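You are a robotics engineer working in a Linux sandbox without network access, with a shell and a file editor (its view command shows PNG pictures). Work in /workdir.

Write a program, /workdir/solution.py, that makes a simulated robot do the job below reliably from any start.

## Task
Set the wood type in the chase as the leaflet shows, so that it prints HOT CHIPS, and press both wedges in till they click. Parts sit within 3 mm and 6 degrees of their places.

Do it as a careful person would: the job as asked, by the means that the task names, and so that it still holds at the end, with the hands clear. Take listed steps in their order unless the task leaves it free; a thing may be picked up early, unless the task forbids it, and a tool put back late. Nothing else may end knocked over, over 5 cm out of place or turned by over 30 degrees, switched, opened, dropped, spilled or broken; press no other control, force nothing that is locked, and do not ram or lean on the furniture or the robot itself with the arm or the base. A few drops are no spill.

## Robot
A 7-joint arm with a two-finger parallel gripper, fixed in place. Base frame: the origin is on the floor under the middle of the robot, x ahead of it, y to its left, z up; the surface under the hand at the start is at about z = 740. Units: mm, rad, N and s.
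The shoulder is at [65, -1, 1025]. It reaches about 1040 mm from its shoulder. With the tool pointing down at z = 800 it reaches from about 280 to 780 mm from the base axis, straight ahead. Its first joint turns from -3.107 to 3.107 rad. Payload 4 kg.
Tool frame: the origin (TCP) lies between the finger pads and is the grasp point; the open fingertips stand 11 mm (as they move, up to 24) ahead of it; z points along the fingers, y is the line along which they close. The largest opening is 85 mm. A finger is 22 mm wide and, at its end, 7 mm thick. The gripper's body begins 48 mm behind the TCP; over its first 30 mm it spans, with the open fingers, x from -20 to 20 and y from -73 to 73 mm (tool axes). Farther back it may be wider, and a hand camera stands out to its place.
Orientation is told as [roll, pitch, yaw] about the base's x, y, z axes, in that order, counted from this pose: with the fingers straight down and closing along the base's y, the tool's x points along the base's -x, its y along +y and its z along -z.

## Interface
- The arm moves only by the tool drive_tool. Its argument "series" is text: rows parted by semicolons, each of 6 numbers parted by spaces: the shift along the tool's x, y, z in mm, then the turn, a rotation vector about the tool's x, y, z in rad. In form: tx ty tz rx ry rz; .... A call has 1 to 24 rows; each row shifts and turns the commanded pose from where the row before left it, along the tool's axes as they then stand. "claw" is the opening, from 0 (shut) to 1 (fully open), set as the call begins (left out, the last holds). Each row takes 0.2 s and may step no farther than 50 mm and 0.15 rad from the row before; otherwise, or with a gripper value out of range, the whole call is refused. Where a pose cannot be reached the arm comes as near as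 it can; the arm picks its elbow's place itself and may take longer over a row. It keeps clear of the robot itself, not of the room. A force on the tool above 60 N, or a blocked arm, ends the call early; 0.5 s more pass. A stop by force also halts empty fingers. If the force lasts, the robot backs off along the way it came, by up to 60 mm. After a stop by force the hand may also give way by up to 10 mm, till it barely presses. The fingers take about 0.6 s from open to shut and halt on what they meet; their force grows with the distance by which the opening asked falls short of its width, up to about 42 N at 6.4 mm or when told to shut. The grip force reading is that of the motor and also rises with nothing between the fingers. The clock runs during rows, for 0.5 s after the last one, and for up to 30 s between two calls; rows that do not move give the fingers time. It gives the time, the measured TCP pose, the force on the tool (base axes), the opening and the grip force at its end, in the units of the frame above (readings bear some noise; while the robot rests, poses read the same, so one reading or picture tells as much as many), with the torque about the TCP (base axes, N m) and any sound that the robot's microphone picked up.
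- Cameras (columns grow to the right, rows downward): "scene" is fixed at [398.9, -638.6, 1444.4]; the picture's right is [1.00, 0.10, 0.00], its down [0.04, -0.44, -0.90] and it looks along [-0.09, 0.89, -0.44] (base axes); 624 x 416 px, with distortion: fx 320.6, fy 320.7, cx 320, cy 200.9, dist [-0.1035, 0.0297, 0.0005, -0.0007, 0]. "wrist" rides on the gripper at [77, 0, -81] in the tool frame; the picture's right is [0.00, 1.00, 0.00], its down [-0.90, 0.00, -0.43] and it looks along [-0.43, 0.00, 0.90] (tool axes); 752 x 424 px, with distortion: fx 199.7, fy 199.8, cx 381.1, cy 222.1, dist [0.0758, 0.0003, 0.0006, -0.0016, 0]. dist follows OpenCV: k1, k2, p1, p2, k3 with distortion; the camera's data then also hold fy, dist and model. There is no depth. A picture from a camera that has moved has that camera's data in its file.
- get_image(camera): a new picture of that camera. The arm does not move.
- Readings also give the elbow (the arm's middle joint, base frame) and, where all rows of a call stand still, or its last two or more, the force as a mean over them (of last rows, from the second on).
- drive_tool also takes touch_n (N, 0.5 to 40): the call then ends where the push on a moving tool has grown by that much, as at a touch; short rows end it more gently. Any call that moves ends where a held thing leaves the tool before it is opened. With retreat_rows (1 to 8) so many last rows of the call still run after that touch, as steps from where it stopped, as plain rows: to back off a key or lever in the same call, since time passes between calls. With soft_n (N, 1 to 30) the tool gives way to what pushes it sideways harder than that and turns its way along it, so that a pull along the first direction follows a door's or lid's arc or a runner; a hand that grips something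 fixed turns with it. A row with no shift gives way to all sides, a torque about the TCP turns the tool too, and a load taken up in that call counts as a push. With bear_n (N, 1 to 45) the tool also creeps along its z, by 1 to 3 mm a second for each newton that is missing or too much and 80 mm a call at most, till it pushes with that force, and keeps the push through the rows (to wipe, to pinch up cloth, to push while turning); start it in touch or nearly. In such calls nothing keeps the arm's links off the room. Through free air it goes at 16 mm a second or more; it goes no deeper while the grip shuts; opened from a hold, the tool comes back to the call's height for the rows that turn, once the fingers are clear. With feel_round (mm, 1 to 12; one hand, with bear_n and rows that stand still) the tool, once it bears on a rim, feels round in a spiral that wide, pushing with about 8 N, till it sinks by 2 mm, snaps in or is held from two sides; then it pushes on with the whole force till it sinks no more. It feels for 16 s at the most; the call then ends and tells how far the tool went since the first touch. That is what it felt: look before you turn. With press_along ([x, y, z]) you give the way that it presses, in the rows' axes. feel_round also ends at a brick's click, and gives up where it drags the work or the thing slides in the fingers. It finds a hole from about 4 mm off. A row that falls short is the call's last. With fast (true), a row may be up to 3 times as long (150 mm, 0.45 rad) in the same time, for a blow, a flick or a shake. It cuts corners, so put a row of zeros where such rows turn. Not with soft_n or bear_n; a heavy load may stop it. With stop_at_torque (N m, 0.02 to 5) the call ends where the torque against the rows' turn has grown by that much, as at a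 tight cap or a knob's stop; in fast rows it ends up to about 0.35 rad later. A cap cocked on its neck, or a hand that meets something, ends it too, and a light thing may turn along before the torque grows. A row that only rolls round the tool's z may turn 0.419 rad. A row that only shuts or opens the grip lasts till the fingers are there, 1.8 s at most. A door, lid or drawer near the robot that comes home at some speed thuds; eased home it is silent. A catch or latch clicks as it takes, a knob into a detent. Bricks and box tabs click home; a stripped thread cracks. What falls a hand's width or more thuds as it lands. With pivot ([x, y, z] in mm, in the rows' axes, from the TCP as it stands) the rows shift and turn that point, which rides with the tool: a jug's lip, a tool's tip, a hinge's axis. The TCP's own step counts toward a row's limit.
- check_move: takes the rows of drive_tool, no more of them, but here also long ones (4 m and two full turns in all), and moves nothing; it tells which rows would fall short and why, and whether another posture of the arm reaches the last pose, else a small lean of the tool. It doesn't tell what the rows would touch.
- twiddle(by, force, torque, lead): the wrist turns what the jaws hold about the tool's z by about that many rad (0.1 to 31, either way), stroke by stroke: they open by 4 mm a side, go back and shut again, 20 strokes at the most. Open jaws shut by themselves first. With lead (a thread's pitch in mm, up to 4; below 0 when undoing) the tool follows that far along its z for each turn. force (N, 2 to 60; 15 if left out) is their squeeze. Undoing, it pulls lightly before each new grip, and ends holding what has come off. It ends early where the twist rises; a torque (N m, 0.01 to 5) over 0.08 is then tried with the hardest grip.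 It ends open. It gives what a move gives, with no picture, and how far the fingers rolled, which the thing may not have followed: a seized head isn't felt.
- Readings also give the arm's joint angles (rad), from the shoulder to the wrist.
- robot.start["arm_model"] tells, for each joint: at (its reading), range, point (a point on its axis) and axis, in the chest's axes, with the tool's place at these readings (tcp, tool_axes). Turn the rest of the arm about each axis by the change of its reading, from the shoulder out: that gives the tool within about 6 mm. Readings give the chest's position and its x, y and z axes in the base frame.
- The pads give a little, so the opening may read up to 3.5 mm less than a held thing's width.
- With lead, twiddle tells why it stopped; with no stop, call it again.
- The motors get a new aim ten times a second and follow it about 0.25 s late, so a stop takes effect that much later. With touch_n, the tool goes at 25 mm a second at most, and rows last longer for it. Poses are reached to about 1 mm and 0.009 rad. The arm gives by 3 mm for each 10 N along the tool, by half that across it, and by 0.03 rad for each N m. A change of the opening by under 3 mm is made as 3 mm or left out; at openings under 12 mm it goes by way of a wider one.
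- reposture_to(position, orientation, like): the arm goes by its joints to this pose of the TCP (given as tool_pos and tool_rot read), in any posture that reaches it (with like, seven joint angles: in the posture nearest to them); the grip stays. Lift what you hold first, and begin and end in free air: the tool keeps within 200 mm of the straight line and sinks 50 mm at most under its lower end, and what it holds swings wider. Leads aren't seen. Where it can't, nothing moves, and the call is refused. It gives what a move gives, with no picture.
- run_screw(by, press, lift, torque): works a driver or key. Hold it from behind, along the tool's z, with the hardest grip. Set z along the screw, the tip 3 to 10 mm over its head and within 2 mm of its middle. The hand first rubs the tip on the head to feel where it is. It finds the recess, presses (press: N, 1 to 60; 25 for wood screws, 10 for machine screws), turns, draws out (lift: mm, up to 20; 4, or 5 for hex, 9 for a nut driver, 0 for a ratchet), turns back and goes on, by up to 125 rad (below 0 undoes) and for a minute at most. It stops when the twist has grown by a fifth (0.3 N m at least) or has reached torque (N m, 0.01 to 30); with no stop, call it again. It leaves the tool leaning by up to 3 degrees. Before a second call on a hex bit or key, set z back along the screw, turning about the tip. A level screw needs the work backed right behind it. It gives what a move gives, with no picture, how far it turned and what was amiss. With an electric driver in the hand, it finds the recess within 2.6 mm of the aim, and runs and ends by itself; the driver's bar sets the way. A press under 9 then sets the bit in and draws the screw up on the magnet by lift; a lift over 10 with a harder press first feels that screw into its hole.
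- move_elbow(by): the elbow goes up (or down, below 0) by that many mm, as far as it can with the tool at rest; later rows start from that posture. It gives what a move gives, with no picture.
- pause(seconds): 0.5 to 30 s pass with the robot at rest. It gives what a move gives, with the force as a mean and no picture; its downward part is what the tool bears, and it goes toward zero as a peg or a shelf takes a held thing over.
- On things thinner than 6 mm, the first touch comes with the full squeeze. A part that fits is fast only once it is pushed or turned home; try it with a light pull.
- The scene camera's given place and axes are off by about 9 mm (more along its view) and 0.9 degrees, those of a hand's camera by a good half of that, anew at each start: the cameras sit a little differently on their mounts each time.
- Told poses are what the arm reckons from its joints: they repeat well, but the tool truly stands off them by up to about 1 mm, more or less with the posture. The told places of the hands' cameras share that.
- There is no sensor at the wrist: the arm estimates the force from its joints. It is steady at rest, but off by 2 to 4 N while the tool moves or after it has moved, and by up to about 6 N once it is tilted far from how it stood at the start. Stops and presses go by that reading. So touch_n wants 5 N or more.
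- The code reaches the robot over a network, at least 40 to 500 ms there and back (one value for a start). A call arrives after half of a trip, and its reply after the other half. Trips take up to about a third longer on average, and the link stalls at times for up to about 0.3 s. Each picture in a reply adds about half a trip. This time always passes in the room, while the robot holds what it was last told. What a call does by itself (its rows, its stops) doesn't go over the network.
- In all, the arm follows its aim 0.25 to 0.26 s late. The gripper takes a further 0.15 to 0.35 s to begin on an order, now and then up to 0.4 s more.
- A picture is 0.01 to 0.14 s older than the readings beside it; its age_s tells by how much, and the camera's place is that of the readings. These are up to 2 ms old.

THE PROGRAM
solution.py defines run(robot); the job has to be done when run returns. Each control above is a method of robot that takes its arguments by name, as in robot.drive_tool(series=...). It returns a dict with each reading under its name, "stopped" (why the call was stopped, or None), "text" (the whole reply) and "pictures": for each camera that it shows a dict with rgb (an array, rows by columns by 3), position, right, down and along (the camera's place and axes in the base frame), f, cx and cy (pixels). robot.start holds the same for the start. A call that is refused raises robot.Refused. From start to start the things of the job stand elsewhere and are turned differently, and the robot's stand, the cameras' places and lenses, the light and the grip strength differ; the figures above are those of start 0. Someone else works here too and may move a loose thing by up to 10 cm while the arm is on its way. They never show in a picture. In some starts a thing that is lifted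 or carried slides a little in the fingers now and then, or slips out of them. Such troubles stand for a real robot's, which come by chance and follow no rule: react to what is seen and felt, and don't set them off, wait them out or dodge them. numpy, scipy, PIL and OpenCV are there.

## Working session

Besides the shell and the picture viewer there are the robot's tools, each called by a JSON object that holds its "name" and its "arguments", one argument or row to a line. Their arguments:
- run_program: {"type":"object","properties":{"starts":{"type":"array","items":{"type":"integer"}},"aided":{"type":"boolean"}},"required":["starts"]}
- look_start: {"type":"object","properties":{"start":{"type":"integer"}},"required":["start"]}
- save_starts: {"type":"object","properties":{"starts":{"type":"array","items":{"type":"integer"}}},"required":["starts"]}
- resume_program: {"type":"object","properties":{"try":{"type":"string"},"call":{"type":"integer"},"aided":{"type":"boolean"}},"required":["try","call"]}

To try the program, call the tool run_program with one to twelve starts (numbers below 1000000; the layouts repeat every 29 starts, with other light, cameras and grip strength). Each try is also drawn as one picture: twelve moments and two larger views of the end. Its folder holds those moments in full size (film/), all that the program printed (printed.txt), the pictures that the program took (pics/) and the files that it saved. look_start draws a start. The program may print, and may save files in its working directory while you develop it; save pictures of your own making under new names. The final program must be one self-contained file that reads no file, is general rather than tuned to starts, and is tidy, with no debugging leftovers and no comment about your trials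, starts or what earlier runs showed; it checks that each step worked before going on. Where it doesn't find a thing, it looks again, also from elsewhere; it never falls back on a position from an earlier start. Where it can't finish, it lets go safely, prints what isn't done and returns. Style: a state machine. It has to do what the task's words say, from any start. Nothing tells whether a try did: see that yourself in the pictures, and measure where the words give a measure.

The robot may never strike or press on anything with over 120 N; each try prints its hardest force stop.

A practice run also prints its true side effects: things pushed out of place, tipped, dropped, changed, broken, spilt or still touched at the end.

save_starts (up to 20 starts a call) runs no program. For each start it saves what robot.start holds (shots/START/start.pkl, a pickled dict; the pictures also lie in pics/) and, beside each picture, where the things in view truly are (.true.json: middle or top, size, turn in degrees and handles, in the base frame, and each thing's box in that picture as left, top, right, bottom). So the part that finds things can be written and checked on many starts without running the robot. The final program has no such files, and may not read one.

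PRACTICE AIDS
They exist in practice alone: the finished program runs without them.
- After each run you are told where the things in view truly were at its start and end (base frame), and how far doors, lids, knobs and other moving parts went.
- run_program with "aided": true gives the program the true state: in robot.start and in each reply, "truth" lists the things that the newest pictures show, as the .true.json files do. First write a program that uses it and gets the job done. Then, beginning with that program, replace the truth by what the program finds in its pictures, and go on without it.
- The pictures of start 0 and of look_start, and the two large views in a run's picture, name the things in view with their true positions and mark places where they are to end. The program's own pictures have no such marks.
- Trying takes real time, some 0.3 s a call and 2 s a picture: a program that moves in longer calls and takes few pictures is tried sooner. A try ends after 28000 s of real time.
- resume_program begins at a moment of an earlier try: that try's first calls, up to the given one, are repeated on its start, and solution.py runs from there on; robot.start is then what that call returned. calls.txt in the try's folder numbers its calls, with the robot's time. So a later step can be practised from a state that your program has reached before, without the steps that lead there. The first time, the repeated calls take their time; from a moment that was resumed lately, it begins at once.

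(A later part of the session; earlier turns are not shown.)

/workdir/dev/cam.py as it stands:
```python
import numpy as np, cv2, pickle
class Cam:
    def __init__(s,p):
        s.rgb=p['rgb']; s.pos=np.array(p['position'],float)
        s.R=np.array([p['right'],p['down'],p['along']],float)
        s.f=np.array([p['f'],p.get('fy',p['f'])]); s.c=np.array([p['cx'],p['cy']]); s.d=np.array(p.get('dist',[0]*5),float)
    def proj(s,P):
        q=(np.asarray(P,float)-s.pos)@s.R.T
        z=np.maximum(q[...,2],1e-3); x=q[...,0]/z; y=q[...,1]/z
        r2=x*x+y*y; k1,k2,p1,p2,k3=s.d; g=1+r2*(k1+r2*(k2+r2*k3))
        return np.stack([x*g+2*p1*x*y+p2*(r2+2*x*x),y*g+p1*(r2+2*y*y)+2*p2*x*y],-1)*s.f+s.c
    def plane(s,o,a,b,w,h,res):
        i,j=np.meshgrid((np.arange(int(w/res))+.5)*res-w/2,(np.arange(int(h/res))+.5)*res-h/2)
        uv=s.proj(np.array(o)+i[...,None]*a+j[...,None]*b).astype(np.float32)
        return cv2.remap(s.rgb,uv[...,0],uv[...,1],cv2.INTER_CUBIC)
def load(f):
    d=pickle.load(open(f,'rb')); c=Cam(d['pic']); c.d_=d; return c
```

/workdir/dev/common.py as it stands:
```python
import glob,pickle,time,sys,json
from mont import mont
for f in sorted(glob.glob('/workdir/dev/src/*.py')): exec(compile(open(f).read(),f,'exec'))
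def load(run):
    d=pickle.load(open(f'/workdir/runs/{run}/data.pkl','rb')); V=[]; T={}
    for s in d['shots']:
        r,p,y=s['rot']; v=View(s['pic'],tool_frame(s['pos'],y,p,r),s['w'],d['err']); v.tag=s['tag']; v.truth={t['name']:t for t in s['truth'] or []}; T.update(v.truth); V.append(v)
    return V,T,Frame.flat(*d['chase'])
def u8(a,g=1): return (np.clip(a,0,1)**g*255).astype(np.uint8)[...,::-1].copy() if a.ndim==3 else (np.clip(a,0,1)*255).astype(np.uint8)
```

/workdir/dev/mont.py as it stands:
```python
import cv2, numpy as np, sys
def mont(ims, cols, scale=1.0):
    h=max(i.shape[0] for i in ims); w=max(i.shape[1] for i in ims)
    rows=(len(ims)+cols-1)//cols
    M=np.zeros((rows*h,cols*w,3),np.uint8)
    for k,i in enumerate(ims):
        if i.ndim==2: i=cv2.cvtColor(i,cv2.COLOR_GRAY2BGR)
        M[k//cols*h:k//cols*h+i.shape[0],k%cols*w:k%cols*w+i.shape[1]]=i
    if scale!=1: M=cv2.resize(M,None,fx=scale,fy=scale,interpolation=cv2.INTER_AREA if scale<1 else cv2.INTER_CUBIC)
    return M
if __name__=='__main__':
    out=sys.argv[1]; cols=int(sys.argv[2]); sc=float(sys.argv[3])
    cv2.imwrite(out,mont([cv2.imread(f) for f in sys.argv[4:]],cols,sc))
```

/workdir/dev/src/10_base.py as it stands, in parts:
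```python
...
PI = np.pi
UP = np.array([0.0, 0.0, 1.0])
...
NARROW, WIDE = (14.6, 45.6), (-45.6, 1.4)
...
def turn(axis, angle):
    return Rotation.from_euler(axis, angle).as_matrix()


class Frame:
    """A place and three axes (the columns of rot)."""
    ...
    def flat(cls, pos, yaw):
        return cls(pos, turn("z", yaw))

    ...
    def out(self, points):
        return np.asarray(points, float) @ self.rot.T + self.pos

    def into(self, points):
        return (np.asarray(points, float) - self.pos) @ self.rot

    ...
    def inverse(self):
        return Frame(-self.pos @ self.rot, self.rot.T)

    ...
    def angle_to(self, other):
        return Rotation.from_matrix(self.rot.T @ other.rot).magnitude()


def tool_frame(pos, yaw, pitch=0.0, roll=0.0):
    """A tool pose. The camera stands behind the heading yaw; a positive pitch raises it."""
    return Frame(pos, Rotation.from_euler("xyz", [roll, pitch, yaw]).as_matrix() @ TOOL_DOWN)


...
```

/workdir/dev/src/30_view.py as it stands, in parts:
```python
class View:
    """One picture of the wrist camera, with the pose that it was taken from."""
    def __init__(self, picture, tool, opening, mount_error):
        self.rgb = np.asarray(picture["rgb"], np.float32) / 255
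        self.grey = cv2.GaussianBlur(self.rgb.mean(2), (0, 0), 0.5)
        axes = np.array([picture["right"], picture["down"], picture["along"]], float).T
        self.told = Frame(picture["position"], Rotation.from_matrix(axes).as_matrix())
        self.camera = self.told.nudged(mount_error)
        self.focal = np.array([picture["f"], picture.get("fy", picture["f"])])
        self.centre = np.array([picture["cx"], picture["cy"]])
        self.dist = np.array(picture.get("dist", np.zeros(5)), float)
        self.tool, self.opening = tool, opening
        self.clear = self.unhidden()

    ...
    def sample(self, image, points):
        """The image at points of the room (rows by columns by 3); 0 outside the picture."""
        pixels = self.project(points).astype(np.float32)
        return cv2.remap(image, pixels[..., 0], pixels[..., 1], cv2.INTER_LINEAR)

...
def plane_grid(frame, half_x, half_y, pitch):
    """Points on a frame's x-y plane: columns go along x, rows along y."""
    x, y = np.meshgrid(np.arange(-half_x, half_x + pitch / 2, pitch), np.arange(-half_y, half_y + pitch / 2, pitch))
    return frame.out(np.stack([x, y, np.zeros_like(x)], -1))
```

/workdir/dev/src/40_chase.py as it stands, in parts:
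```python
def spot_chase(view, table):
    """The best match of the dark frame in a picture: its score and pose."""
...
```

View /workdir/dev/m1.png

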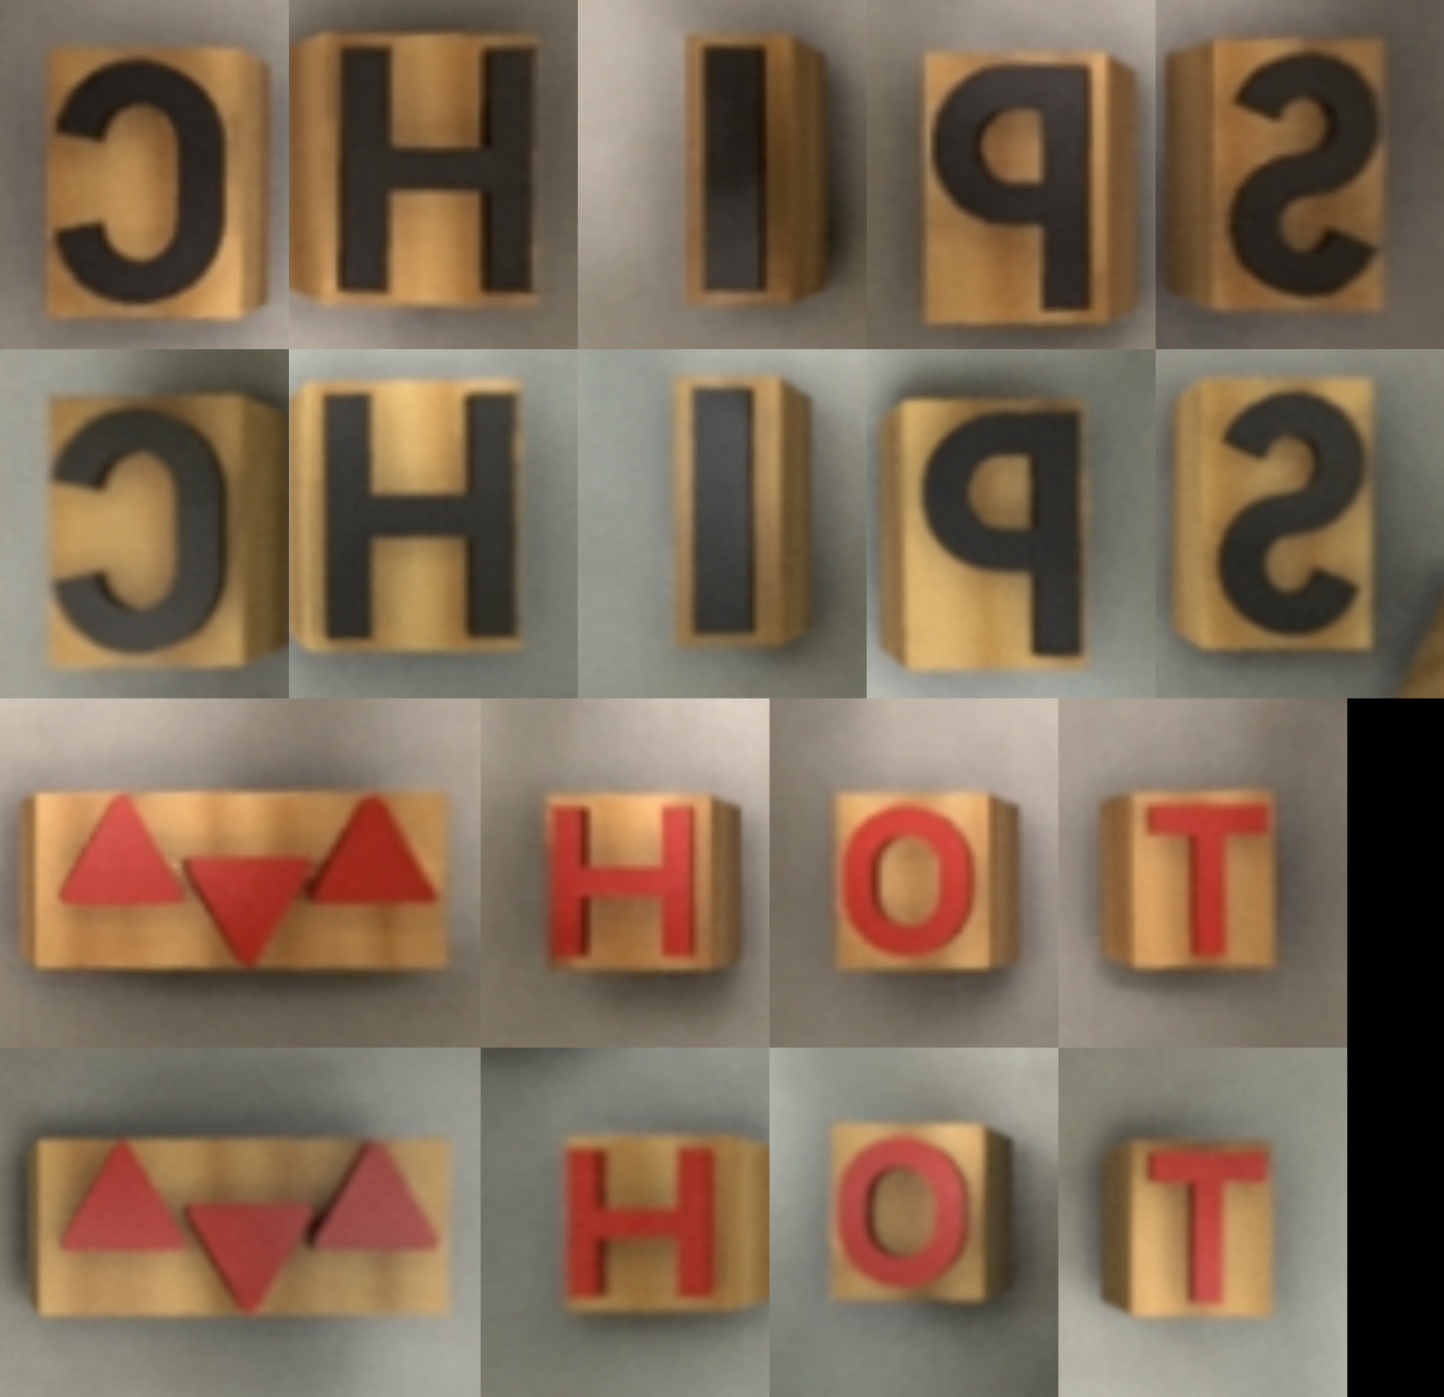

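```bash
cd /workdir/dev; cat > src/50_shapes.py <<'E'

def bar(left, right, low, high):
    return np.array([[left, low], [right, low], [right, high], [left, high]], float)


def arc(x, y, half_x, half_y, start, end):
    angles = np.radians(np.linspace(start, end, 14))
    return np.c_[x + half_x * np.cos(angles), y + half_y * np.sin(angles)]


def stroke(width, *pieces):
    """The outline of a pen stroke along the pieces."""
    line = np.vstack(pieces)
    along = np.gradient(line, np.r_[0, np.linalg.norm(np.diff(line, axis=0), axis=1).cumsum()], axis=0, edge_order=2)
    aside = along[:, ::-1] * [-1, 1] * width / 2 / np.linalg.norm(along, axis=1, keepdims=True)
    return np.vstack([line + aside, (line - aside)[::-1]])


def triangle(x, sign):
    return np.array([[x - 10.5, -4.0], [x + 10.5, -4.0], [x + 10.5, -2.6], [x + 1, 14.2], [x - 1, 14.2],
                     [x - 10.5, -2.6]]) * [1, sign]


class Kind:
    """The shape of a part. Its frame lies in the middle of its foot, x along the line, y across, z up."""

    def __init__(self, name, width, depth, ink, glyph=(), symmetric=False):
        self.name, self.width, self.depth, self.ink = name, width, depth, ink
        self.glyph, self.symmetric = glyph, symmetric
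        self.is_wedge = ink == "orange"
        self.height = WEDGE_HEIGHT if self.is_wedge else TYPE_HEIGHT
        levels = [(0, 0, 0), (BODY_HEIGHT, 0, 0)]
        if self.is_wedge:
            levels = [(0, *TAPER_INSET), (TAPER_HEIGHT, 0, 0), (WEDGE_HEIGHT, 0, 0)]
        rings = [np.c_[bar(dx - width / 2, width / 2 - dx, dy - depth / 2, depth / 2 - dy), np.full(4, z)]
                 for z, dx, dy in levels]
        self.corners = np.vstack(rings)
        sides = [[low[i], low[(i + 1) % 4], high[(i + 1) % 4], high[i]]
                 for low, high in zip(rings, rings[1:]) for i in range(4)]
        self.faces = np.array([rings[-1], rings[0][::-1]] + sides)
        self.normals = np.cross(self.faces[:, 1] - self.faces[:, 0], self.faces[:, 2] - self.faces[:, 0])
        self.box = np.array([[x, y, z] for x, y in bar(-width / 2, width / 2, -depth / 2, depth / 2)
                             for z in (0, self.height)])
        self.middle = UP * self.height / 2


TYPE_HEIGHT, BODY_HEIGHT = 23.0, 20.5
WEDGE_HEIGHT, TAPER_HEIGHT, TAPER_INSET = 34.0, 8.0, (2.5, 0.5)
PICTURE = Kind("picture block", 70, 30, "red", [triangle(-21, 1), triangle(0, -1), triangle(21, 1)])
SMALL_T = Kind("small T", 24, 30, "red", [bar(-10, 10, 7.6, 12.5), bar(-2.7, 2.7, -12.5, 8)])
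SMALL_O = Kind("small O", 26, 30, "red", [stroke(5.2, arc(0, 1.5, 8.4, 8.4, 0, 180), arc(0, -1.5, 8.4, 8.4, 180, 360),
                                                 [[8.4, 2]])], True)
SMALL_H = Kind("small H", 28, 30, "red", [bar(-12, -6.6, -12.5, 12.5), bar(6.6, 12, -12.5, 12.5), bar(-7, 7, -2.3, 2.3)], True)
LARGE_S = Kind("large S", 29, 46, "black", [stroke(7.2, arc(0.3, 8.7, 8.2, 8.2, 155, -80), arc(0, -8.3, 8.7, 8.6, 100, 335))])
LARGE_P = Kind("large P", 31, 46, "black", [bar(5.5, 13.5, -20.5, 20.5),
                                            stroke(7.2, [[7, 16.9]], arc(0, 7.1, 9.8, 9.8, 90, 270), [[7, -2.7]])])
LARGE_I = Kind("large I", 18, 46, "black", [bar(-4.8, 4.8, -20.5, 20.5)], True)
LARGE_H = Kind("large H", 36, 46, "black", [bar(-16, -8, -20.5, 20.5), bar(8, 16, -20.5, 20.5), bar(-9, 9, -3.4, 3.4)], True)
LARGE_C = Kind("large C", 33, 46, "black", [stroke(7.5, arc(0, 6, 10.8, 10.8, 172, 0), arc(0, -6, 10.8, 10.8, 0, -172))])
SHORT_WEDGE = Kind("short wedge", 16, 30, "orange", symmetric=True)
LONG_WEDGE = Kind("long wedge", 16, 46, "orange", symmetric=True)

# The leaflet's steps: each line from left to right as it lies in the chase, mirrored, its wedge last.
LINES = ((NARROW, (PICTURE, SMALL_T, SMALL_O, SMALL_H, SHORT_WEDGE)),
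         (WIDE, (LARGE_S, LARGE_P, LARGE_I, LARGE_H, LARGE_C, LONG_WEDGE)))
KINDS = [kind for _, line in LINES for kind in line]

# How a part can rest, as the turn that takes it there from upright.
RESTS = {"upright": np.eye(3), "side": turn("y", PI / 2), "other side": turn("y", -PI / 2),
         "end": turn("x", PI / 2), "other end": turn("x", -PI / 2), "head": turn("y", PI)}


def resting(kind, rest, spot, yaw):
    """The pose of a part that rests with its middle over a spot."""
    rot = turn("z", yaw) @ RESTS[rest]
    return Frame(spot - rot @ kind.middle * [1, 1, 0] - UP * (kind.box @ rot[2]).min(), rot)


class Part:
    """A part as it was seen."""

    def __init__(self, kind, pose, score):
        self.kind, self.pose, self.score = kind, pose, score
        self.middle = pose.out(kind.middle)
        self.rest = max(RESTS, key=lambda rest: RESTS[rest][2] @ pose.rot[2])

E
cat > src/60_recog.py <<'E'

def ramp(value, zero, one):
    return np.clip((value - zero) / (one - zero), 0, 1)


def colour_maps(view):
    """Adds to a view its colours relative to the grey table, and how wooden, red and orange they are."""
    rgb = view.rgb[::4, ::4][view.clear[::4, ::4] > 0]
    rgb = rgb[(rgb.min(1) > 0.2) & (rgb.max(1) < 0.98)]
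    white = np.ones(3)
    if len(rgb) > 100:
        tint = np.log(rgb / rgb[:, 1:2])
        usual = np.zeros(3)
        for limit in (0.3, 0.15, 0.07, 0.04):
            near = np.abs(tint - usual).max(1) < limit
            usual = np.median(tint[near], 0) if near.sum() > 50 else usual
        white = np.exp(usual)
    red, green, blue = np.moveaxis(cv2.GaussianBlur(view.rgb, (0, 0), 0.6) / white.astype(np.float32), -1, 0)
    level = np.maximum(red, green) + 0.08
    view.colour = np.dstack([(red - green) / level, (green - blue) / level, 0.25 * np.log(level + green)])
    vivid = ramp((red - blue) / level, 0.12, 0.28)
    hue = (green - blue) / np.maximum(red - blue, 0.02)
    view.stuff = np.dstack([ramp(hue, 0.40, 0.48) * ramp(hue, 0.90, 0.76), ramp(hue, 0.26, 0.16) * ramp(hue, -0.35, -0.2),
                            ramp(hue, 0.16, 0.26) * ramp(hue, 0.48, 0.40)]) * vivid[..., None]


class Patch:
    """A square piece of a view around a point, free of distortion, to compare drawn parts with."""

    FINE = 3
    GLYPH, GLYPH_SIDE = 11, 12

    def __init__(self, view, centre, half, pitch):
        self.eye = view.camera.pos
        ahead = centre - self.eye
        self.distance = np.linalg.norm(ahead)
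        ahead /= self.distance
        right = np.cross(view.camera.rot[:, 1], ahead)
        right /= np.linalg.norm(right)
        self.frame = Frame(centre, np.c_[right, np.cross(ahead, right), ahead])
        self.pitch, self.radius = pitch, int(np.ceil(half / pitch))
        self.grid = plane_grid(self.frame, self.radius * pitch, self.radius * pitch, pitch)
        self.seen = view.sample(view.clear.astype(np.float32), self.grid) > 0.99
        self.colour = view.sample(view.colour, self.grid)
        self.stuff = view.sample(view.stuff, self.grid) * self.seen[..., None]
        self.blur = 0.9 * self.distance / view.focal[0] / pitch

    def paint(self, kind, pose, fine):
        """Which face of the part each pixel shows (0: none), at fine times the resolution."""
        size = (2 * self.radius + 1) * fine
        labels = np.zeros((size, size), np.uint8)
        relative = self.frame.inverse() * pose

        def fill(points, label):
            local = relative.out(points)
            pixels = local[:, :2] * self.distance / (self.distance + local[:, 2:]) / self.pitch * fine + (size - 1) / 2
            cv2.fillPoly(labels, [(pixels * 16).round().astype(np.int32)], label, shift=4)

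        def fill_glyph():
            for z in np.linspace(BODY_HEIGHT, TYPE_HEIGHT, fine + 1):
                for outline in kind.glyph:
                    fill(np.c_[outline, np.full(len(outline), z)], self.GLYPH if z == TYPE_HEIGHT else self.GLYPH_SIDE)

        facing = ((pose.into(self.eye) - kind.faces[:, 0]) * kind.normals).sum(1) > 0
        if not facing[0]:
            fill_glyph()
        for index in np.flatnonzero(facing):
            fill(kind.faces[index], int(index) + 1)
        if facing[0]:
            fill_glyph()
        return labels

    def expected(self, kind, labels):
        """The stuff that the labels stand for."""
        table = np.zeros((13, 3), np.float32)
        table[1:11, 2 if kind.is_wedge else 0] = 1
        table[11:, 1] = kind.ink == "red"
        return table[labels]

    def agreement(self, kind, pose, around=True):
        """1 where the part's stuff is seen in its outline, and nothing of the sort around it."""
        labels = self.paint(kind, pose, 1)
        window = cv2.dilate((labels > 0).astype(np.uint8), disc(2.5 / self.pitch)) > 0 if around else labels > 0
        if (window & self.seen).sum() < 0.5 * max(window.sum(), 1):
            return 0.0
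        window &= self.seen
        drawn = cv2.GaussianBlur(self.expected(kind, labels), (0, 0), 0.5 * self.blur)[window]
        return 1 - ((drawn - self.stuff[window]) ** 2).sum() / max((drawn ** 2).sum(), 1)

    def refine(self, kind, pose, freedoms, margin=2.5):
        """Fits the pose along the freedoms (rows of a shift and a turn about the part's middle, base axes).

        The margin around the part counts too. Gives the pose and the misfit that remains."""
        size = (2 * self.radius + 1,) * 2
        misfit = np.inf

        def moved(amounts):
            by = amounts @ freedoms
            rot = Rotation.from_rotvec(by[3:] / 20).as_matrix()
            middle = pose.out(kind.middle)
            return Frame(middle + by[:3] + rot @ (pose.pos - middle), rot @ pose.rot)

        def draw(labels):
            return cv2.GaussianBlur(cv2.resize(colours[labels], size, interpolation=cv2.INTER_AREA), (0, 0), blur)

        for extra in (1.5, 1.5, 0.8, 0.8, 0, 0, 0):
            blur = np.hypot(self.blur, extra / self.pitch)
            picture = cv2.GaussianBlur(self.colour, (0, 0), extra / self.pitch) if extra else self.colour
            labels = self.paint(kind, pose, self.FINE)
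            coarse = labels[1::3, 1::3]
            reach = disc(abs(margin + extra * (margin > 0)) / self.pitch)
            window = (cv2.dilate if margin > 0 else cv2.erode)((coarse > 0).astype(np.uint8), reach).astype(bool) & self.seen
            if window.sum() < 30:
                break
            counts = np.bincount(coarse[window], minlength=13)[:, None]
            totals = np.array([np.bincount(coarse[window], self.colour[..., c][window], 13) for c in range(3)]).T
            usual = np.array([totals[group].sum(0) / max(counts[group].sum(), 1)
                              for group in [slice(0, 1)] + [slice(1, 11)] * 10 + [slice(11, 13)] * 2])
            colours = ((totals + 10 * usual) / (counts + 10)).astype(np.float32)
            miss = (picture - draw(labels))[window]
            weight = 1 / np.sqrt(1 + (miss ** 2).sum(1, keepdims=True) / 0.15 ** 2)
            misfit = ((miss * weight) ** 2).mean()
            slopes = np.array([((draw(self.paint(kind, moved(step), self.FINE))
                                 - draw(self.paint(kind, moved(-step), self.FINE)))[window] * weight).ravel()
                               for step in 0.5 * np.eye(len(freedoms))])
            normal = slopes @ slopes.T + 1e-3 * np.eye(len(freedoms))
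            pose = moved(np.clip(1.3 * np.linalg.solve(normal, slopes @ (miss * weight).ravel()), -2, 2))
        return pose, misfit


ON_TABLE = np.eye(6)[[0, 1, 5]]


def disc(radius):
    return cv2.getStructuringElement(cv2.MORPH_ELLIPSE, (2 * max(round(radius), 1) + 1,) * 2)


def on_level(eye, point, height):
    """Where the ray from eye through point meets a height."""
    return eye + (point - eye) * (height - eye[2]) / (point[2] - eye[2])


def blobs(view, table, around, radius):
    """The wooden or orange spots within radius of a place: their middles, sizes and stuff."""
    grid = plane_grid(Frame([*around[:2], table + 14]), radius + 40, radius + 40, 1.0)
    stuff = view.sample(view.stuff * view.clear[..., None], grid)
    mask = cv2.morphologyEx((stuff.sum(2) > 0.5).astype(np.uint8), cv2.MORPH_CLOSE, disc(3))
    count, labels, stats, _ = cv2.connectedComponentsWithStats(mask)
    found = []
    for index in range(1, count):
        left, top, width, height, area = stats[index]
        middle = grid[top + height // 2, left + width // 2]
        if 200 < area < 12000 and np.linalg.norm(middle[:2] - around[:2]) < radius:
            found.append((middle, np.hypot(width, height) / 2, stuff[labels == index].sum(0)))
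    return found


def guesses(view, table, middle, size, choices):
    """For each kind and way to rest, the pose in which it best matches the blob."""
    pitch = 1.25
    patch = Patch(view, middle, size + 50, pitch)
    found = []
    for kind, rest in choices:
        model = Patch(view, middle, np.linalg.norm([kind.width, kind.depth, kind.height]) / 2 + 5, pitch)
        offsets = (np.arange(2 * (patch.radius - model.radius) + 1) - (patch.radius - model.radius)) * pitch
        within = np.hypot(*np.meshgrid(offsets, offsets)) < max(size - 10, 8)
        best = (-np.inf, None)
        for yaw in np.radians(np.arange(0, 180 if kind.symmetric and rest == "upright" else 360, 10)):
            pose = resting(kind, rest, np.array([*middle[:2], table]), yaw)
            labels = model.paint(kind, pose, 1)
            drawn = model.expected(kind, labels)
            window = cv2.dilate((labels > 0).astype(np.uint8), disc(2)).astype(np.float32)
            gain = cv2.matchTemplate(patch.stuff, 2 * drawn - window[..., None], cv2.TM_CCORR)
            score = np.where(within, gain / max(drawn.sum(), 1), -np.inf)
            row, column = np.unravel_index(score.argmax(), score.shape)
            if score[row, column] > best[0]:
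                shifted = on_level(patch.eye, patch.frame.out([offsets[column], offsets[row], 0]), middle[2])
                best = (score[row, column], pose.shifted(shifted - middle))
        found.append(Part(kind, best[1], best[0]))
    return sorted(found, key=lambda part: -part.score)


def close_patch(view, part):
    kind = part.kind
    pitch = max(0.5, 0.6 * np.linalg.norm(part.middle - view.camera.pos) / view.focal[0])
    return Patch(view, part.middle, np.linalg.norm([kind.width, kind.depth, kind.height]) / 2 + 8, pitch)


def fit_part(view, part):
    """Fits a part on the table, also turned in the ways that look much the same, and keeps the best."""
    kind, patch = part.kind, close_patch(view, part)
    turns = [0]
    if kind is LARGE_S or part.rest != "upright":
        turns = [0, PI / 2, PI, -PI / 2] if kind is SHORT_WEDGE else [0, PI]
    fits = []
    for angle in turns:
        rot = turn("z", angle)
        start = Frame(part.middle + rot @ (part.pose.pos - part.middle), rot @ part.pose.rot)
        fits.append(patch.refine(kind, start, ON_TABLE))
    fits.sort(key=lambda fit: fit[1])
    best = Part(kind, fits[0][0], patch.agreement(kind, fits[0][0]))
    best.doubt = fits[0][1] / fits[1][1] if len(fits) > 1 else 0.0
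    return best


def recognise(view, table, around, radius, kinds):
    """The parts of these kinds that the view shows within radius of a place."""
    parts = []
    for middle, size, (wood, red, orange) in blobs(view, table, around, radius):
        choices = [(kind, "side" if kind.is_wedge else "upright") for kind in kinds
                   if (orange > 250 if kind.is_wedge else wood > 100) and (kind.ink != "red" or red > 20)]
        choices += [(kind, "upright") for kind, _ in choices if kind.is_wedge]
        ranked = guesses(view, table, middle, size, choices)
        parts += [fit_part(view, part) for rank, part in enumerate(ranked)
                  if part.score > 0.25 and (rank < 2 or size > 45 or part.score > ranked[0].score - 0.1)]
    return parts

E
sed -i 's/^        self.clear = self.unhidden()$/        self.clear = self.unhidden()\n        colour_maps(self)/' src/30_view.py
cat >> common.py <<'E'
NAMES={'chip picture block':PICTURE,'small letter t block':SMALL_T,'small letter o block':SMALL_O,'small letter h block':SMALL_H,'large letter s block':LARGE_S,'large letter p block':LARGE_P,'large letter i block':LARGE_I,'large letter h block':LARGE_H,'large letter c block':LARGE_C,'short wedge':SHORT_WEDGE,'long wedge':LONG_WEDGE}
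def true_part(t):
    k=NAMES[t['name']]; y=np.radians(t['yaw'])
    return Part(k,resting(k,'side' if k.is_wedge else 'upright',np.array([*t['centre'][:2],740.]),y+PI*k.is_wedge),1)
def overlay(patch,v,kind,pose,sc=3):
    im=cv2.resize(u8(v.sample(v.rgb,patch.grid),.7),None,fx=sc,fy=sc,interpolation=cv2.INTER_CUBIC); L=patch.paint(kind,pose,sc)
    e=(L!=np.roll(L,1,0))|(L!=np.roll(L,1,1)); im[e]=(im[e]*.4+np.array([0,255,0])*.6).astype(np.uint8); return im
E
cat > t4.py <<'E'
from common import *
ims=[]
for run in ('007_start3','007_start6','007_start11'):
    V,T,ch=load(run)
    for v in V:
        if v.tag in NAMES:
            tp=true_part(T[v.tag]); t=time.time()
            P=sorted(recognise(v,740,tp.middle,25,KINDS),key=lambda p:-p.score); p=P[0]
            print(run[4:],v.tag[:16],[(q.kind.name,round(float(q.score),2)) for q in P],(p.middle-tp.middle)[:2].round(1),round(np.degrees(p.pose.angle_to(tp.pose)),1),round(p.doubt,2),round(time.time()-t,1))
            if run=='007_start6': ims.append(overlay(Patch(v,p.middle,36,.6),v,p.kind,p.pose))
cv2.imwrite('m1.png',mont(ims,5,.85))
E
python3 t4.py
```

```text
start3 chip picture blo [('picture block', 0.8), ('small T', 0.3)] [1.6 1.2] 0.2 0.0 1.5
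start3 small letter t b [('small T', 0.78)] [1.6 0.6] 0.6 0.0 0.7
start3 small letter o b [('small O', 0.76)] [1.7 0.9] 0.0 0.0 0.7
start3 small letter h b [('small H', 0.72)] [1.5 1. ] 0.0 0.0 0.8
start3 large letter s b [('large S', 0.82), ('large C', 0.65)] [1.6 0.5] 0.6 0.99 0.8
start3 large letter p b [('large P', 0.79), ('large I', 0.44)] [1.9 1.7] 0.2 0.0 0.8
start3 large letter i b [('large I', 0.78), ('large P', 0.64)] [1.8 1.3] 0.5 0.0 0.7
start3 large letter h b [('large H', 0.74), ('large I', 0.59), ('large P', 0.49)] [0.9 1.2] 0.4 0.0 0.9
start3 large letter c b [('large C', 0.79), ('large S', 0.54)] [1.6 1.2] 0.6 0.0 0.8
start3 short wedge [('short wedge', 0.98), ('short wedge', 0.78)] [1.4 1.1] 0.6 0.86 0.8
start3 short wedge [('short wedge', 0.95), ('short wedge', 0.76)] [1.7 1.3] 0.3 0.92 0.8
start3 long wedge [('long wedge', 0.96), ('short wedge', 0.76), ('short wedge', 0.73)] [2.2 1.2] 0.9 0.9 1.1
start3 long wedge [('long wedge', 0.96), ('short wedge', 0.72)] [2.1 1.5] 0.2 0.92 1.0
start6 chip picture blo [('picture block', 0.84), ('small T', 0.29)] [1.4 1.1] 0.1 0.0 1.5
start6 small letter t b [('small T', 0.8)] [1.4 0.4] 0.9 0.0 0.7
start6 small letter o b [('small O', 0.78)] [ 0.8 -0.2] 179.7 0.0 0.8
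start6 small letter h b [('small H', 0.73)] [0.6 0.3] 0.6 0.0 0.7
start6 large letter s b [('large S', 0.86), ('large I', 0.27)] [1.4 0.6] 1.2 0.99 0.8
start6 large letter p b [('large P', 0.84), ('large C', 0.57)] [1.3 0.7] 0.3 0.0 0.7
start6 large letter i b [('large I', 0.78), ('large P', 0.56), ('large C', 0.43)] [1.2 0.7] 179.7 0.0 0.8
start6 large letter h b [('large H', 0.78), ('large P', 0.51)] [1.3 1.2] 179.9 0.0 0.7
start6 large letter c b [('large C', 0.81), ('large S', 0.58)] [1.3 1.1] 0.2 0.0 0.8
start6 short wedge [('short wedge', 0.98), ('short wedge', 0.8)] [ 1.6 -0.1] 0.1 0.64 0.8
start6 short wedge [('short wedge', 0.97), ('short wedge', 0.8)] [ 1.8 -0.2] 0.2 0.95 0.8
start6 long wedge [('long wedge', 0.98), ('long wedge', 0.8), ('short wedge', 0.79)] [0.7 0.4] 0.1 0.75 1.1
start6 long wedge [('long wedge', 0.97), ('short wedge', 0.78), ('short wedge', 0.72)] [1.1 0.2] 0.2 0.94 1.1
start11 chip picture blo [('picture block', 0.83), ('small T', 0.25)] [-1.5 -0.5] 0.1 0.0 1.5
start11 small letter t b [('small T', 0.77), ('small H', 0.28)] [-1.1 -0.2] 0.4 0.0 0.8
start11 small letter o b [('small O', 0.75)] [-2.5 -1.1] 0.7 0.0 0.8
start11 small letter h b [('small H', 0.76), ('small T', 0.33)] [-2.  -0.4] 179.9 0.0 0.8
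start11 large letter s b [('large S', 0.86), ('large C', 0.59)] [-1.9 -0.2] 1.2 0.99 0.9
start11 large letter p b [('large P', 0.85), ('large C', 0.58)] [-1.7 -0.8] 0.0 0.0 0.7
start11 large letter i b [('large I', 0.85), ('large P', 0.6)] [-1.9  0.4] 0.6 0.0 0.6
start11 large letter h b [('large H', 0.73), ('large P', 0.54)] [-2.1 -0.9] 0.2 0.0 0.7
start11 large letter c b [('large C', 0.84), ('large S', 0.65)] [-1.8  0.6] 0.4 0.0 0.9
start11 long wedge [('long wedge', 0.98), ('short wedge', 0.78), ('short wedge', 0.72)] [-1.5 -0.3] 0.8 0.94 1.1
start11 long wedge [('long wedge', 0.96), ('short wedge', 0.79), ('short wedge', 0.72)] [-0.7 -0.3] 0.1 0.85 1.1
```

View /workdir/dev/m1.png

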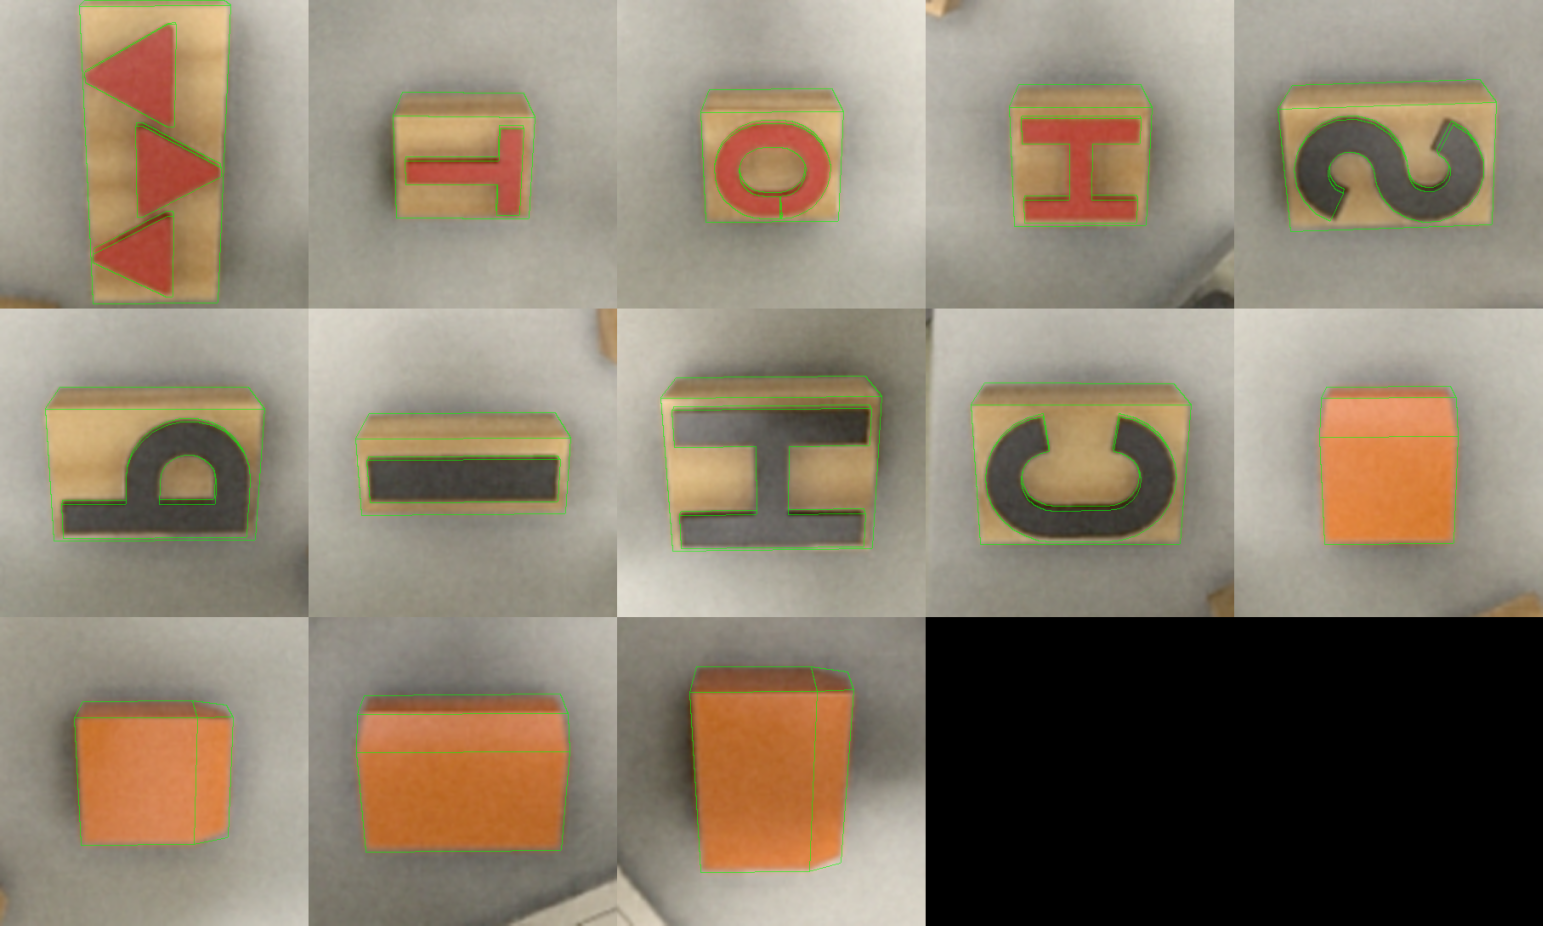

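```bash
cd /workdir/dev; cat > t5.py <<'E'
from common import *
import common as C
from scipy.optimize import minimize
D=[]
for run in ('007_start3','007_start6','007_start11'):
    V,T,ch=load(run)
    for v in V:
        if v.tag in NAMES:
            tp=true_part(T[v.tag]); pa=close_patch(v,tp); D.append([pa,tp.kind,pa.refine(tp.kind,tp.pose,ON_TABLE)[0],v])
def misfit(pa,kind,pose,win):
    L=pa.paint(kind,pose,3); size=win.shape
    M=np.stack([cv2.GaussianBlur(cv2.resize((L==l).astype(np.float32),size,interpolation=cv2.INTER_AREA),(0,0),pa.blur)[win] for l in np.unique(L)],1)
    y=pa.colour[win]; c=np.linalg.solve(M.T@M+1e-1*np.eye(M.shape[1]),M.T@y); return ((M@c-y)**2).mean()
def opt(sel,make,x0,margin):
    d=[e for e in D if sel(e[1])]; x=np.array(x0,float)
    for it in range(3):
        for e in d: e[2]=e[0].refine(make(x,e[1]),e[2],ON_TABLE)[0]
        W=[(cv2.dilate if margin>0 else cv2.erode)((e[0].paint(make(x,e[1]),e[2],1)>0).astype(np.uint8),disc(abs(margin)/e[0].pitch))>0 for e in d]
        f=lambda x:sum(np.log(misfit(e[0],make(x,e[1]),e[2],w)) for e,w in zip(d,W))/len(d)
        cur=f(x)
        for st in (.6,.3,.15):
            for i in range(len(x)):
                for s in (st,-st):
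                    while True:
                        y=x.copy(); y[i]+=s; n=f(y)
                        if n<cur-1e-4: x,cur=y,n
                        else: break
        print(x.round(2),round(cur,3),flush=True)
    return x
def mw(x,k):
    C.TAPER_HEIGHT=x[0]; C.TAPER_INSET=(x[1],x[2]); return Kind('w',x[3],k.depth+x[4],'orange')
opt(lambda k:k.is_wedge,mw,[8,2.5,1.5,16,0],2.5)
def mb(x,k):
    C.BODY_HEIGHT=x[0]; C.TYPE_HEIGHT=x[1]; return Kind('w',k.width+x[2],k.depth+x[3],k.ink,k.glyph)
opt(lambda k:k in(LARGE_H,LARGE_P,LARGE_C,SMALL_T,SMALL_H,LARGE_I),mb,[20.5,23,0,0],2.5)
C.BODY_HEIGHT=20.5; C.TYPE_HEIGHT=23
def ms(x,k): return Kind('s',29,46,'black',[stroke(x[0],arc(x[1],x[2],x[3],x[4],x[5]*10,x[6]*10),arc(x[7],x[8],x[9],x[10],x[11]*10,x[12]*10))])
opt(lambda k:k is LARGE_S,ms,[7.2,.3,8.7,8.2,8.2,15.5,-8,0,-8.3,8.7,8.6,10,33.5],-1)
E
time python3 t5.py
```

```text
[ 8.15  3.55  1.5  15.7   0.  ] -7.183
[ 7.55  3.85  1.5  15.7   0.  ] -7.203
[ 8.15  3.55  1.65 15.85  0.  ] -7.195
[20.95 22.4  -0.9   0.  ] -7.036
[20.65 22.1  -0.9   0.  ] -7.054
[20.5  22.1  -0.75  0.15] -7.065
[ 6.9  -0.15  8.4   8.2   8.2  15.8  -8.   -0.15 -7.85  8.25  8.45 13.15
 33.8 ] -7.461
[ 6.75 -0.15  8.55  8.05  8.2  16.1  -8.75 -0.15 -8.    8.25  8.45 13.45
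 33.95] -7.469
[ 6.75 -0.15  8.55  8.05  8.2  16.1  -8.6  -0.15 -8.    8.25  8.45 13.3
 33.95] -7.476
real	0m26.828s
user	0m26.066s
sys	0m0.952s
```

```bash
cd /workdir/dev; cat > t6.py <<'E'
from common import *
A=[]
S=Kind('s',29,46,'black',[stroke(6.8,arc(-.1,8.55,8.05,8.2,161,-86),arc(-.1,-8,8.25,8.45,120,339))])
for run in ('007_start3','007_start6','007_start11'):
    V,T,ch=load(run)
    for v in V:
        if v.tag=='large letter s block':
            tp=true_part(T[v.tag]); pa=close_patch(v,tp); pose=pa.refine(S,tp.pose,ON_TABLE)[0]
            A.append(v.sample(v.rgb,plane_grid(pose.shifted(UP*22.8),17,25,.1))[::-1])
g=[a[...,0]/np.percentile(a[...,0],85) for a in A]; m=np.mean(g,0)
im=u8(np.dstack([m]*3)*.9)
for x in range(-15,16,5): cv2.line(im,(170+x*10,0),(170+x*10,500),(255,128,0),1)
for y in range(-20,21,5): cv2.line(im,(0,250+y*10),(340,250+y*10),(255,128,0),1)
cv2.imwrite('m1.png',np.hstack([im,u8(np.dstack([m,m[::-1,::-1],m[::-1,::-1]])*.9)]+[u8(a) for a in A[:2]]))
E
python3 t6.py
```

```text
(no output)
```

View /workdir/dev/m1.png

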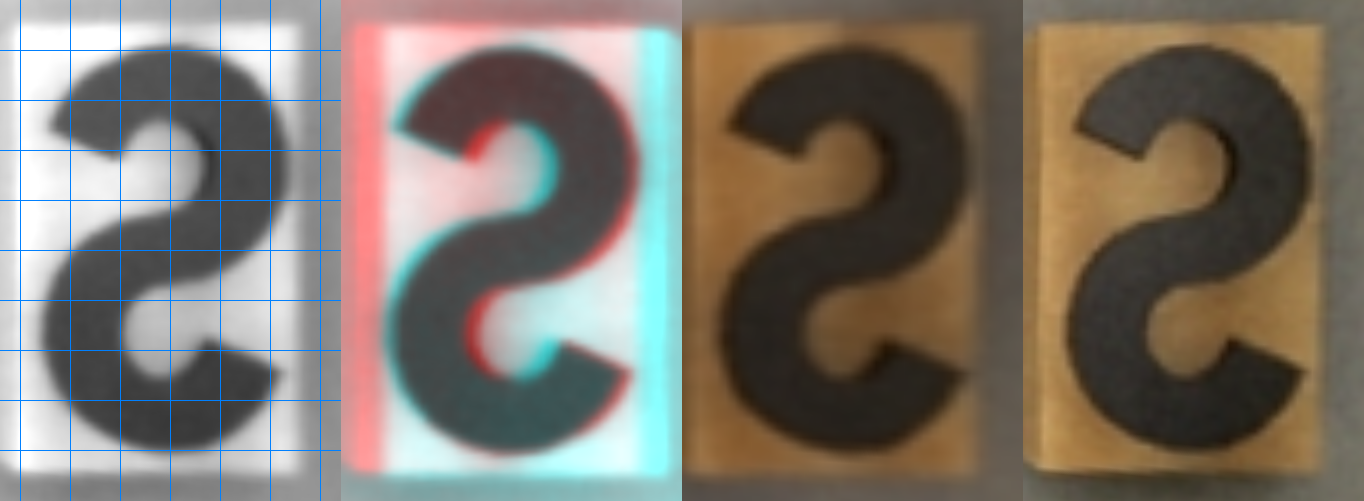

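```bash
cd /workdir/dev; python3 - <<'E'
import re
s=open('src/50_shapes.py').read()
s=s.replace("34.0, 8.0, (2.5, 0.5)","34.0, 8.0, (3.6, 1.5)").replace("TYPE_HEIGHT, BODY_HEIGHT = 23.0, 20.5","TYPE_HEIGHT, BODY_HEIGHT = 22.8, 20.6")
s=s.replace('[stroke(7.2, arc(0.3, 8.7, 8.2, 8.2, 155, -80), arc(0, -8.3, 8.7, 8.6, 100, 335))])','[stroke(6.9, arc(0, 8.4, 8.3, 8.4, 160, -84), arc(0, -8.4, 8.3, 8.4, 96, 340))], True)')
s=s.replace("[[8.4, 2]])","[[8.4, 3]])")
open('src/50_shapes.py','w').write(s)
s=open('src/60_recog.py').read()
s=s.replace('if kind is LARGE_S or part.rest != "upright":','if part.rest != "upright":')
open('src/60_recog.py','w').write(s)
E
cat > t7.py <<'E'
from common import *
from cam import Cam
ims=[]
for s in range(29):
    d=pickle.load(open(f'../shots/{s}/start.pkl','rb')); r,p,y=d['tool_rot']; f=tool_frame(d['tool_pos'],y,p,r)
    c=Cam(d['pictures']['scene']); e=f.into(c.pos)-[0,0,-100]; dist=np.linalg.norm(e); uv=c.proj(f.out([0,0,-150]))
    if dist<900 and 0<uv[0]<624 and 0<uv[1]<416: ims.append((abs(e[1])/dist,abs(e[0])/dist,dist,s,c,f))
out=[]
for key,ax in ((0,0),(1,1)):
  for e in sorted(ims,key=lambda e:-e[key]+e[2]/3000)[:3]:
    c,f=e[4:]; print(e[:4])
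    im=c.plane(f.out([0,0,-110]),f.rot[:,ax],f.rot[:,2],300,300,.7)[...,::-1].copy(); im=(255*(im/255.)**.6).astype(np.uint8)
    for x in range(-100,101,50): cv2.line(im,(int((x+150)/.7),0),(int((x+150)/.7),430),(0,0,255) if x==0 else (255,128,0))
    for z in range(-250,1,50): cv2.line(im,(0,int((z+260)/.7)),(430,int((z+260)/.7)),(0,0,255) if z==0 else (255,128,0))
    out.append(im)
cv2.imwrite('m1.png',mont(out,3))
E
python3 t7.py
```

```text
(np.float64(0.8726853455354717), np.float64(0.4191199072845235), np.float64(566.7300522597809), 3)
(np.float64(0.9805757874063867), np.float64(0.06582590418062441), np.float64(896.1781482002178), 28)
(np.float64(0.905508241217812), np.float64(0.024032952435742577), np.float64(748.97164832856), 14)
(np.float64(0.584764357259264), np.float64(0.660986871814448), np.float64(595.6245377752666), 18)
(np.float64(0.6022548099107631), np.float64(0.5881115413695235), np.float64(476.0778192690771), 9)
(np.float64(0.755384664583453), np.float64(0.6192878377753291), np.float64(778.8153499576337), 20)
```

View /workdir/dev/m1.png

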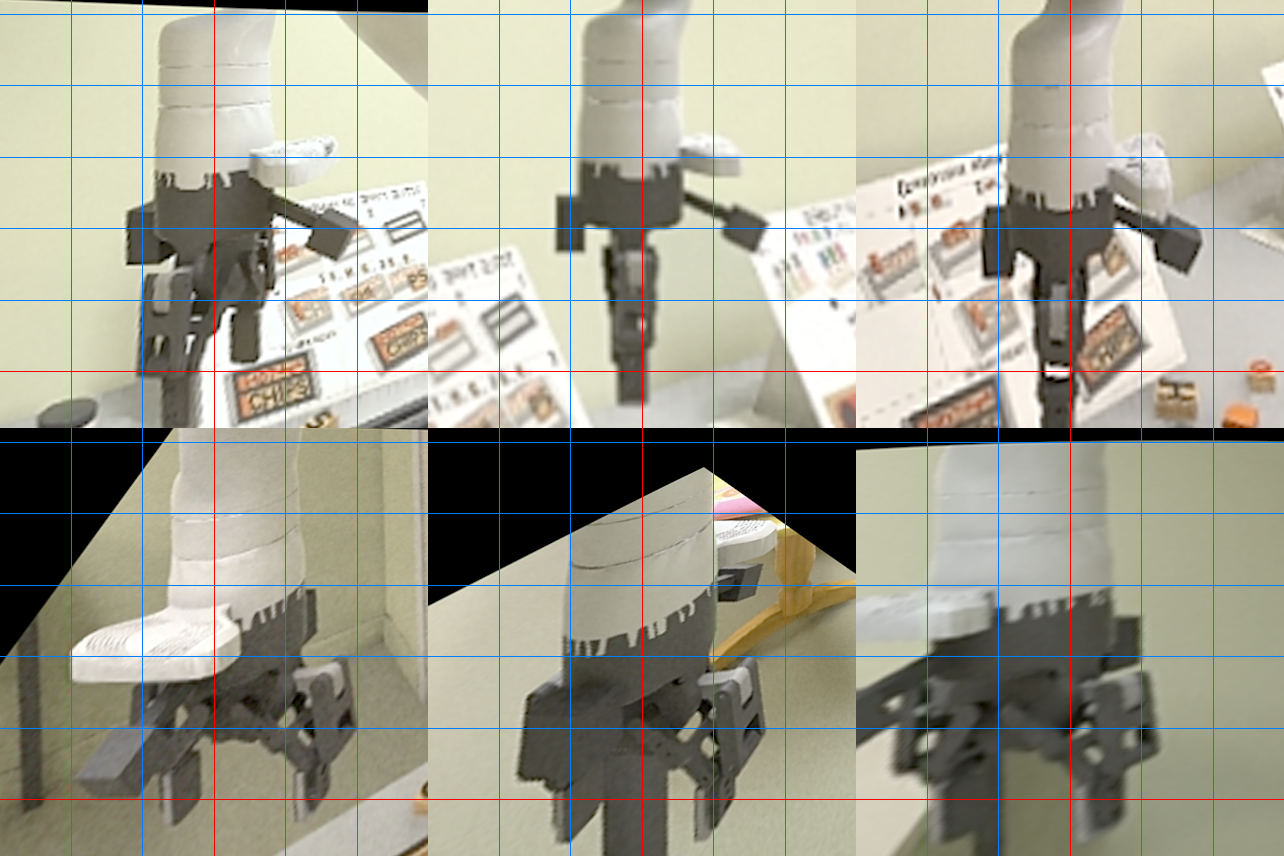

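```bash
cd /workdir/dev; cat > t8.py <<'E'
from common import *
err=pickle.load(open('../runs/007_start6/data.pkl','rb'))['err']
V=[]
for k in range(9):
    d=pickle.load(open(f'../runs/004_start6/leaf{k}.pkl','rb')); r,p,y=d['rot']; V.append(View(d['pic'],tool_frame(d['pos'],y,p,r),85,err))
def sheet(x):
    f=Frame.flat([504.3,645.7,740],np.radians(-47+x[2])); return f*Frame([0,x[0],0],turn('x',np.radians(x[1])))*Frame([0,148.5,0])
def cost(x,ret=False):
    g=plane_grid(sheet(x),220,160,1.5 if not ret else .6); I=[];M=[]
    for v in V:
        a=v.sample(v.grey,g); m=v.sample(v.clear.astype(np.float32),g)>.99
        I.append(a-cv2.GaussianBlur(a,(0,0),6) if not ret else v.sample(v.rgb,g)); M.append(m)
    I=np.array(I);M=np.array(M)
    if ret: return (I*M[...,None]).sum(0)/np.maximum(M.sum(0),1)[...,None]
    mu=(I*M).sum(0)/np.maximum(M.sum(0),1); return (((I-mu)*M)**2).sum()/M.sum()
from scipy.optimize import minimize
r=minimize(cost,[-96,62,0],method='Nelder-Mead',options=dict(initial_simplex=np.array([-96,62,0])+np.vstack([np.zeros(3),np.diag([5,2,1])]),xatol=.05)); print(r.x,r.fun)
im=u8(cost(r.x,True))[::-1].copy()
for x in range(-200,201,50): cv2.line(im,(int((x+220)/.6),0),(int((x+220)/.6),600),(0,0,255) if x==0 else (255,128,0))
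for z in range(0,301,50): cv2.line(im,(0,int((308.5-z)/.6)),(800,int((308.5-z)/.6)),(255,128,0))
P=np.full((im.shape[0],900,3),255,np.uint8); px=lambda p:(int(450+p[0]),int(330-p[1]))
cv2.rectangle(P,px([-113,63]),px([113,-63]),(0,0,0))
for s in range(29):
    d=pickle.load(open(f'../shots/{s}/start.pkl','rb')); r,p,y=d['tool_rot']
    sc,c=spot_chase(View(d['pictures']['wrist'],tool_frame(d['tool_pos'],y,p,r),85,np.zeros(6)),740)
    if sc<.44: continue
    c=Frame.flat(c.pos,-PI/4); T={t['name']:t for cam in('scene','wrist') for t in json.load(open(f'../shots/{s}/pics/000_{cam}.true.json'))['things']}
    for n,t in T.items():
        q=c.into(t['centre'])
        if n in NAMES: cv2.circle(P,px(q),3,(0,0,255) if np.hypot(t['centre'][0]-60,t['centre'][1])>715 else (0,120,0),-1)
        elif 'leaflet' in n:
            f=Frame.flat(t['centre'],np.radians(t['yaw'])); cv2.line(P,px(c.into(f.out([-210,-96,0]))),px(c.into(f.out([210,-96,0]))),(255,0,0))
        else: cv2.circle(P,px(q),26,(128,128,128))
    cv2.circle(P,px(c.into([60,0,0])+[0,400,0]),2,(255,0,255),-1)
cv2.imwrite('m1.png',np.hstack([im,P]))
E
python3 t8.py
```

```text
[-9.96627987e+01  5.97661336e+01 -8.20546474e-03] 0.0034498794237191976
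```

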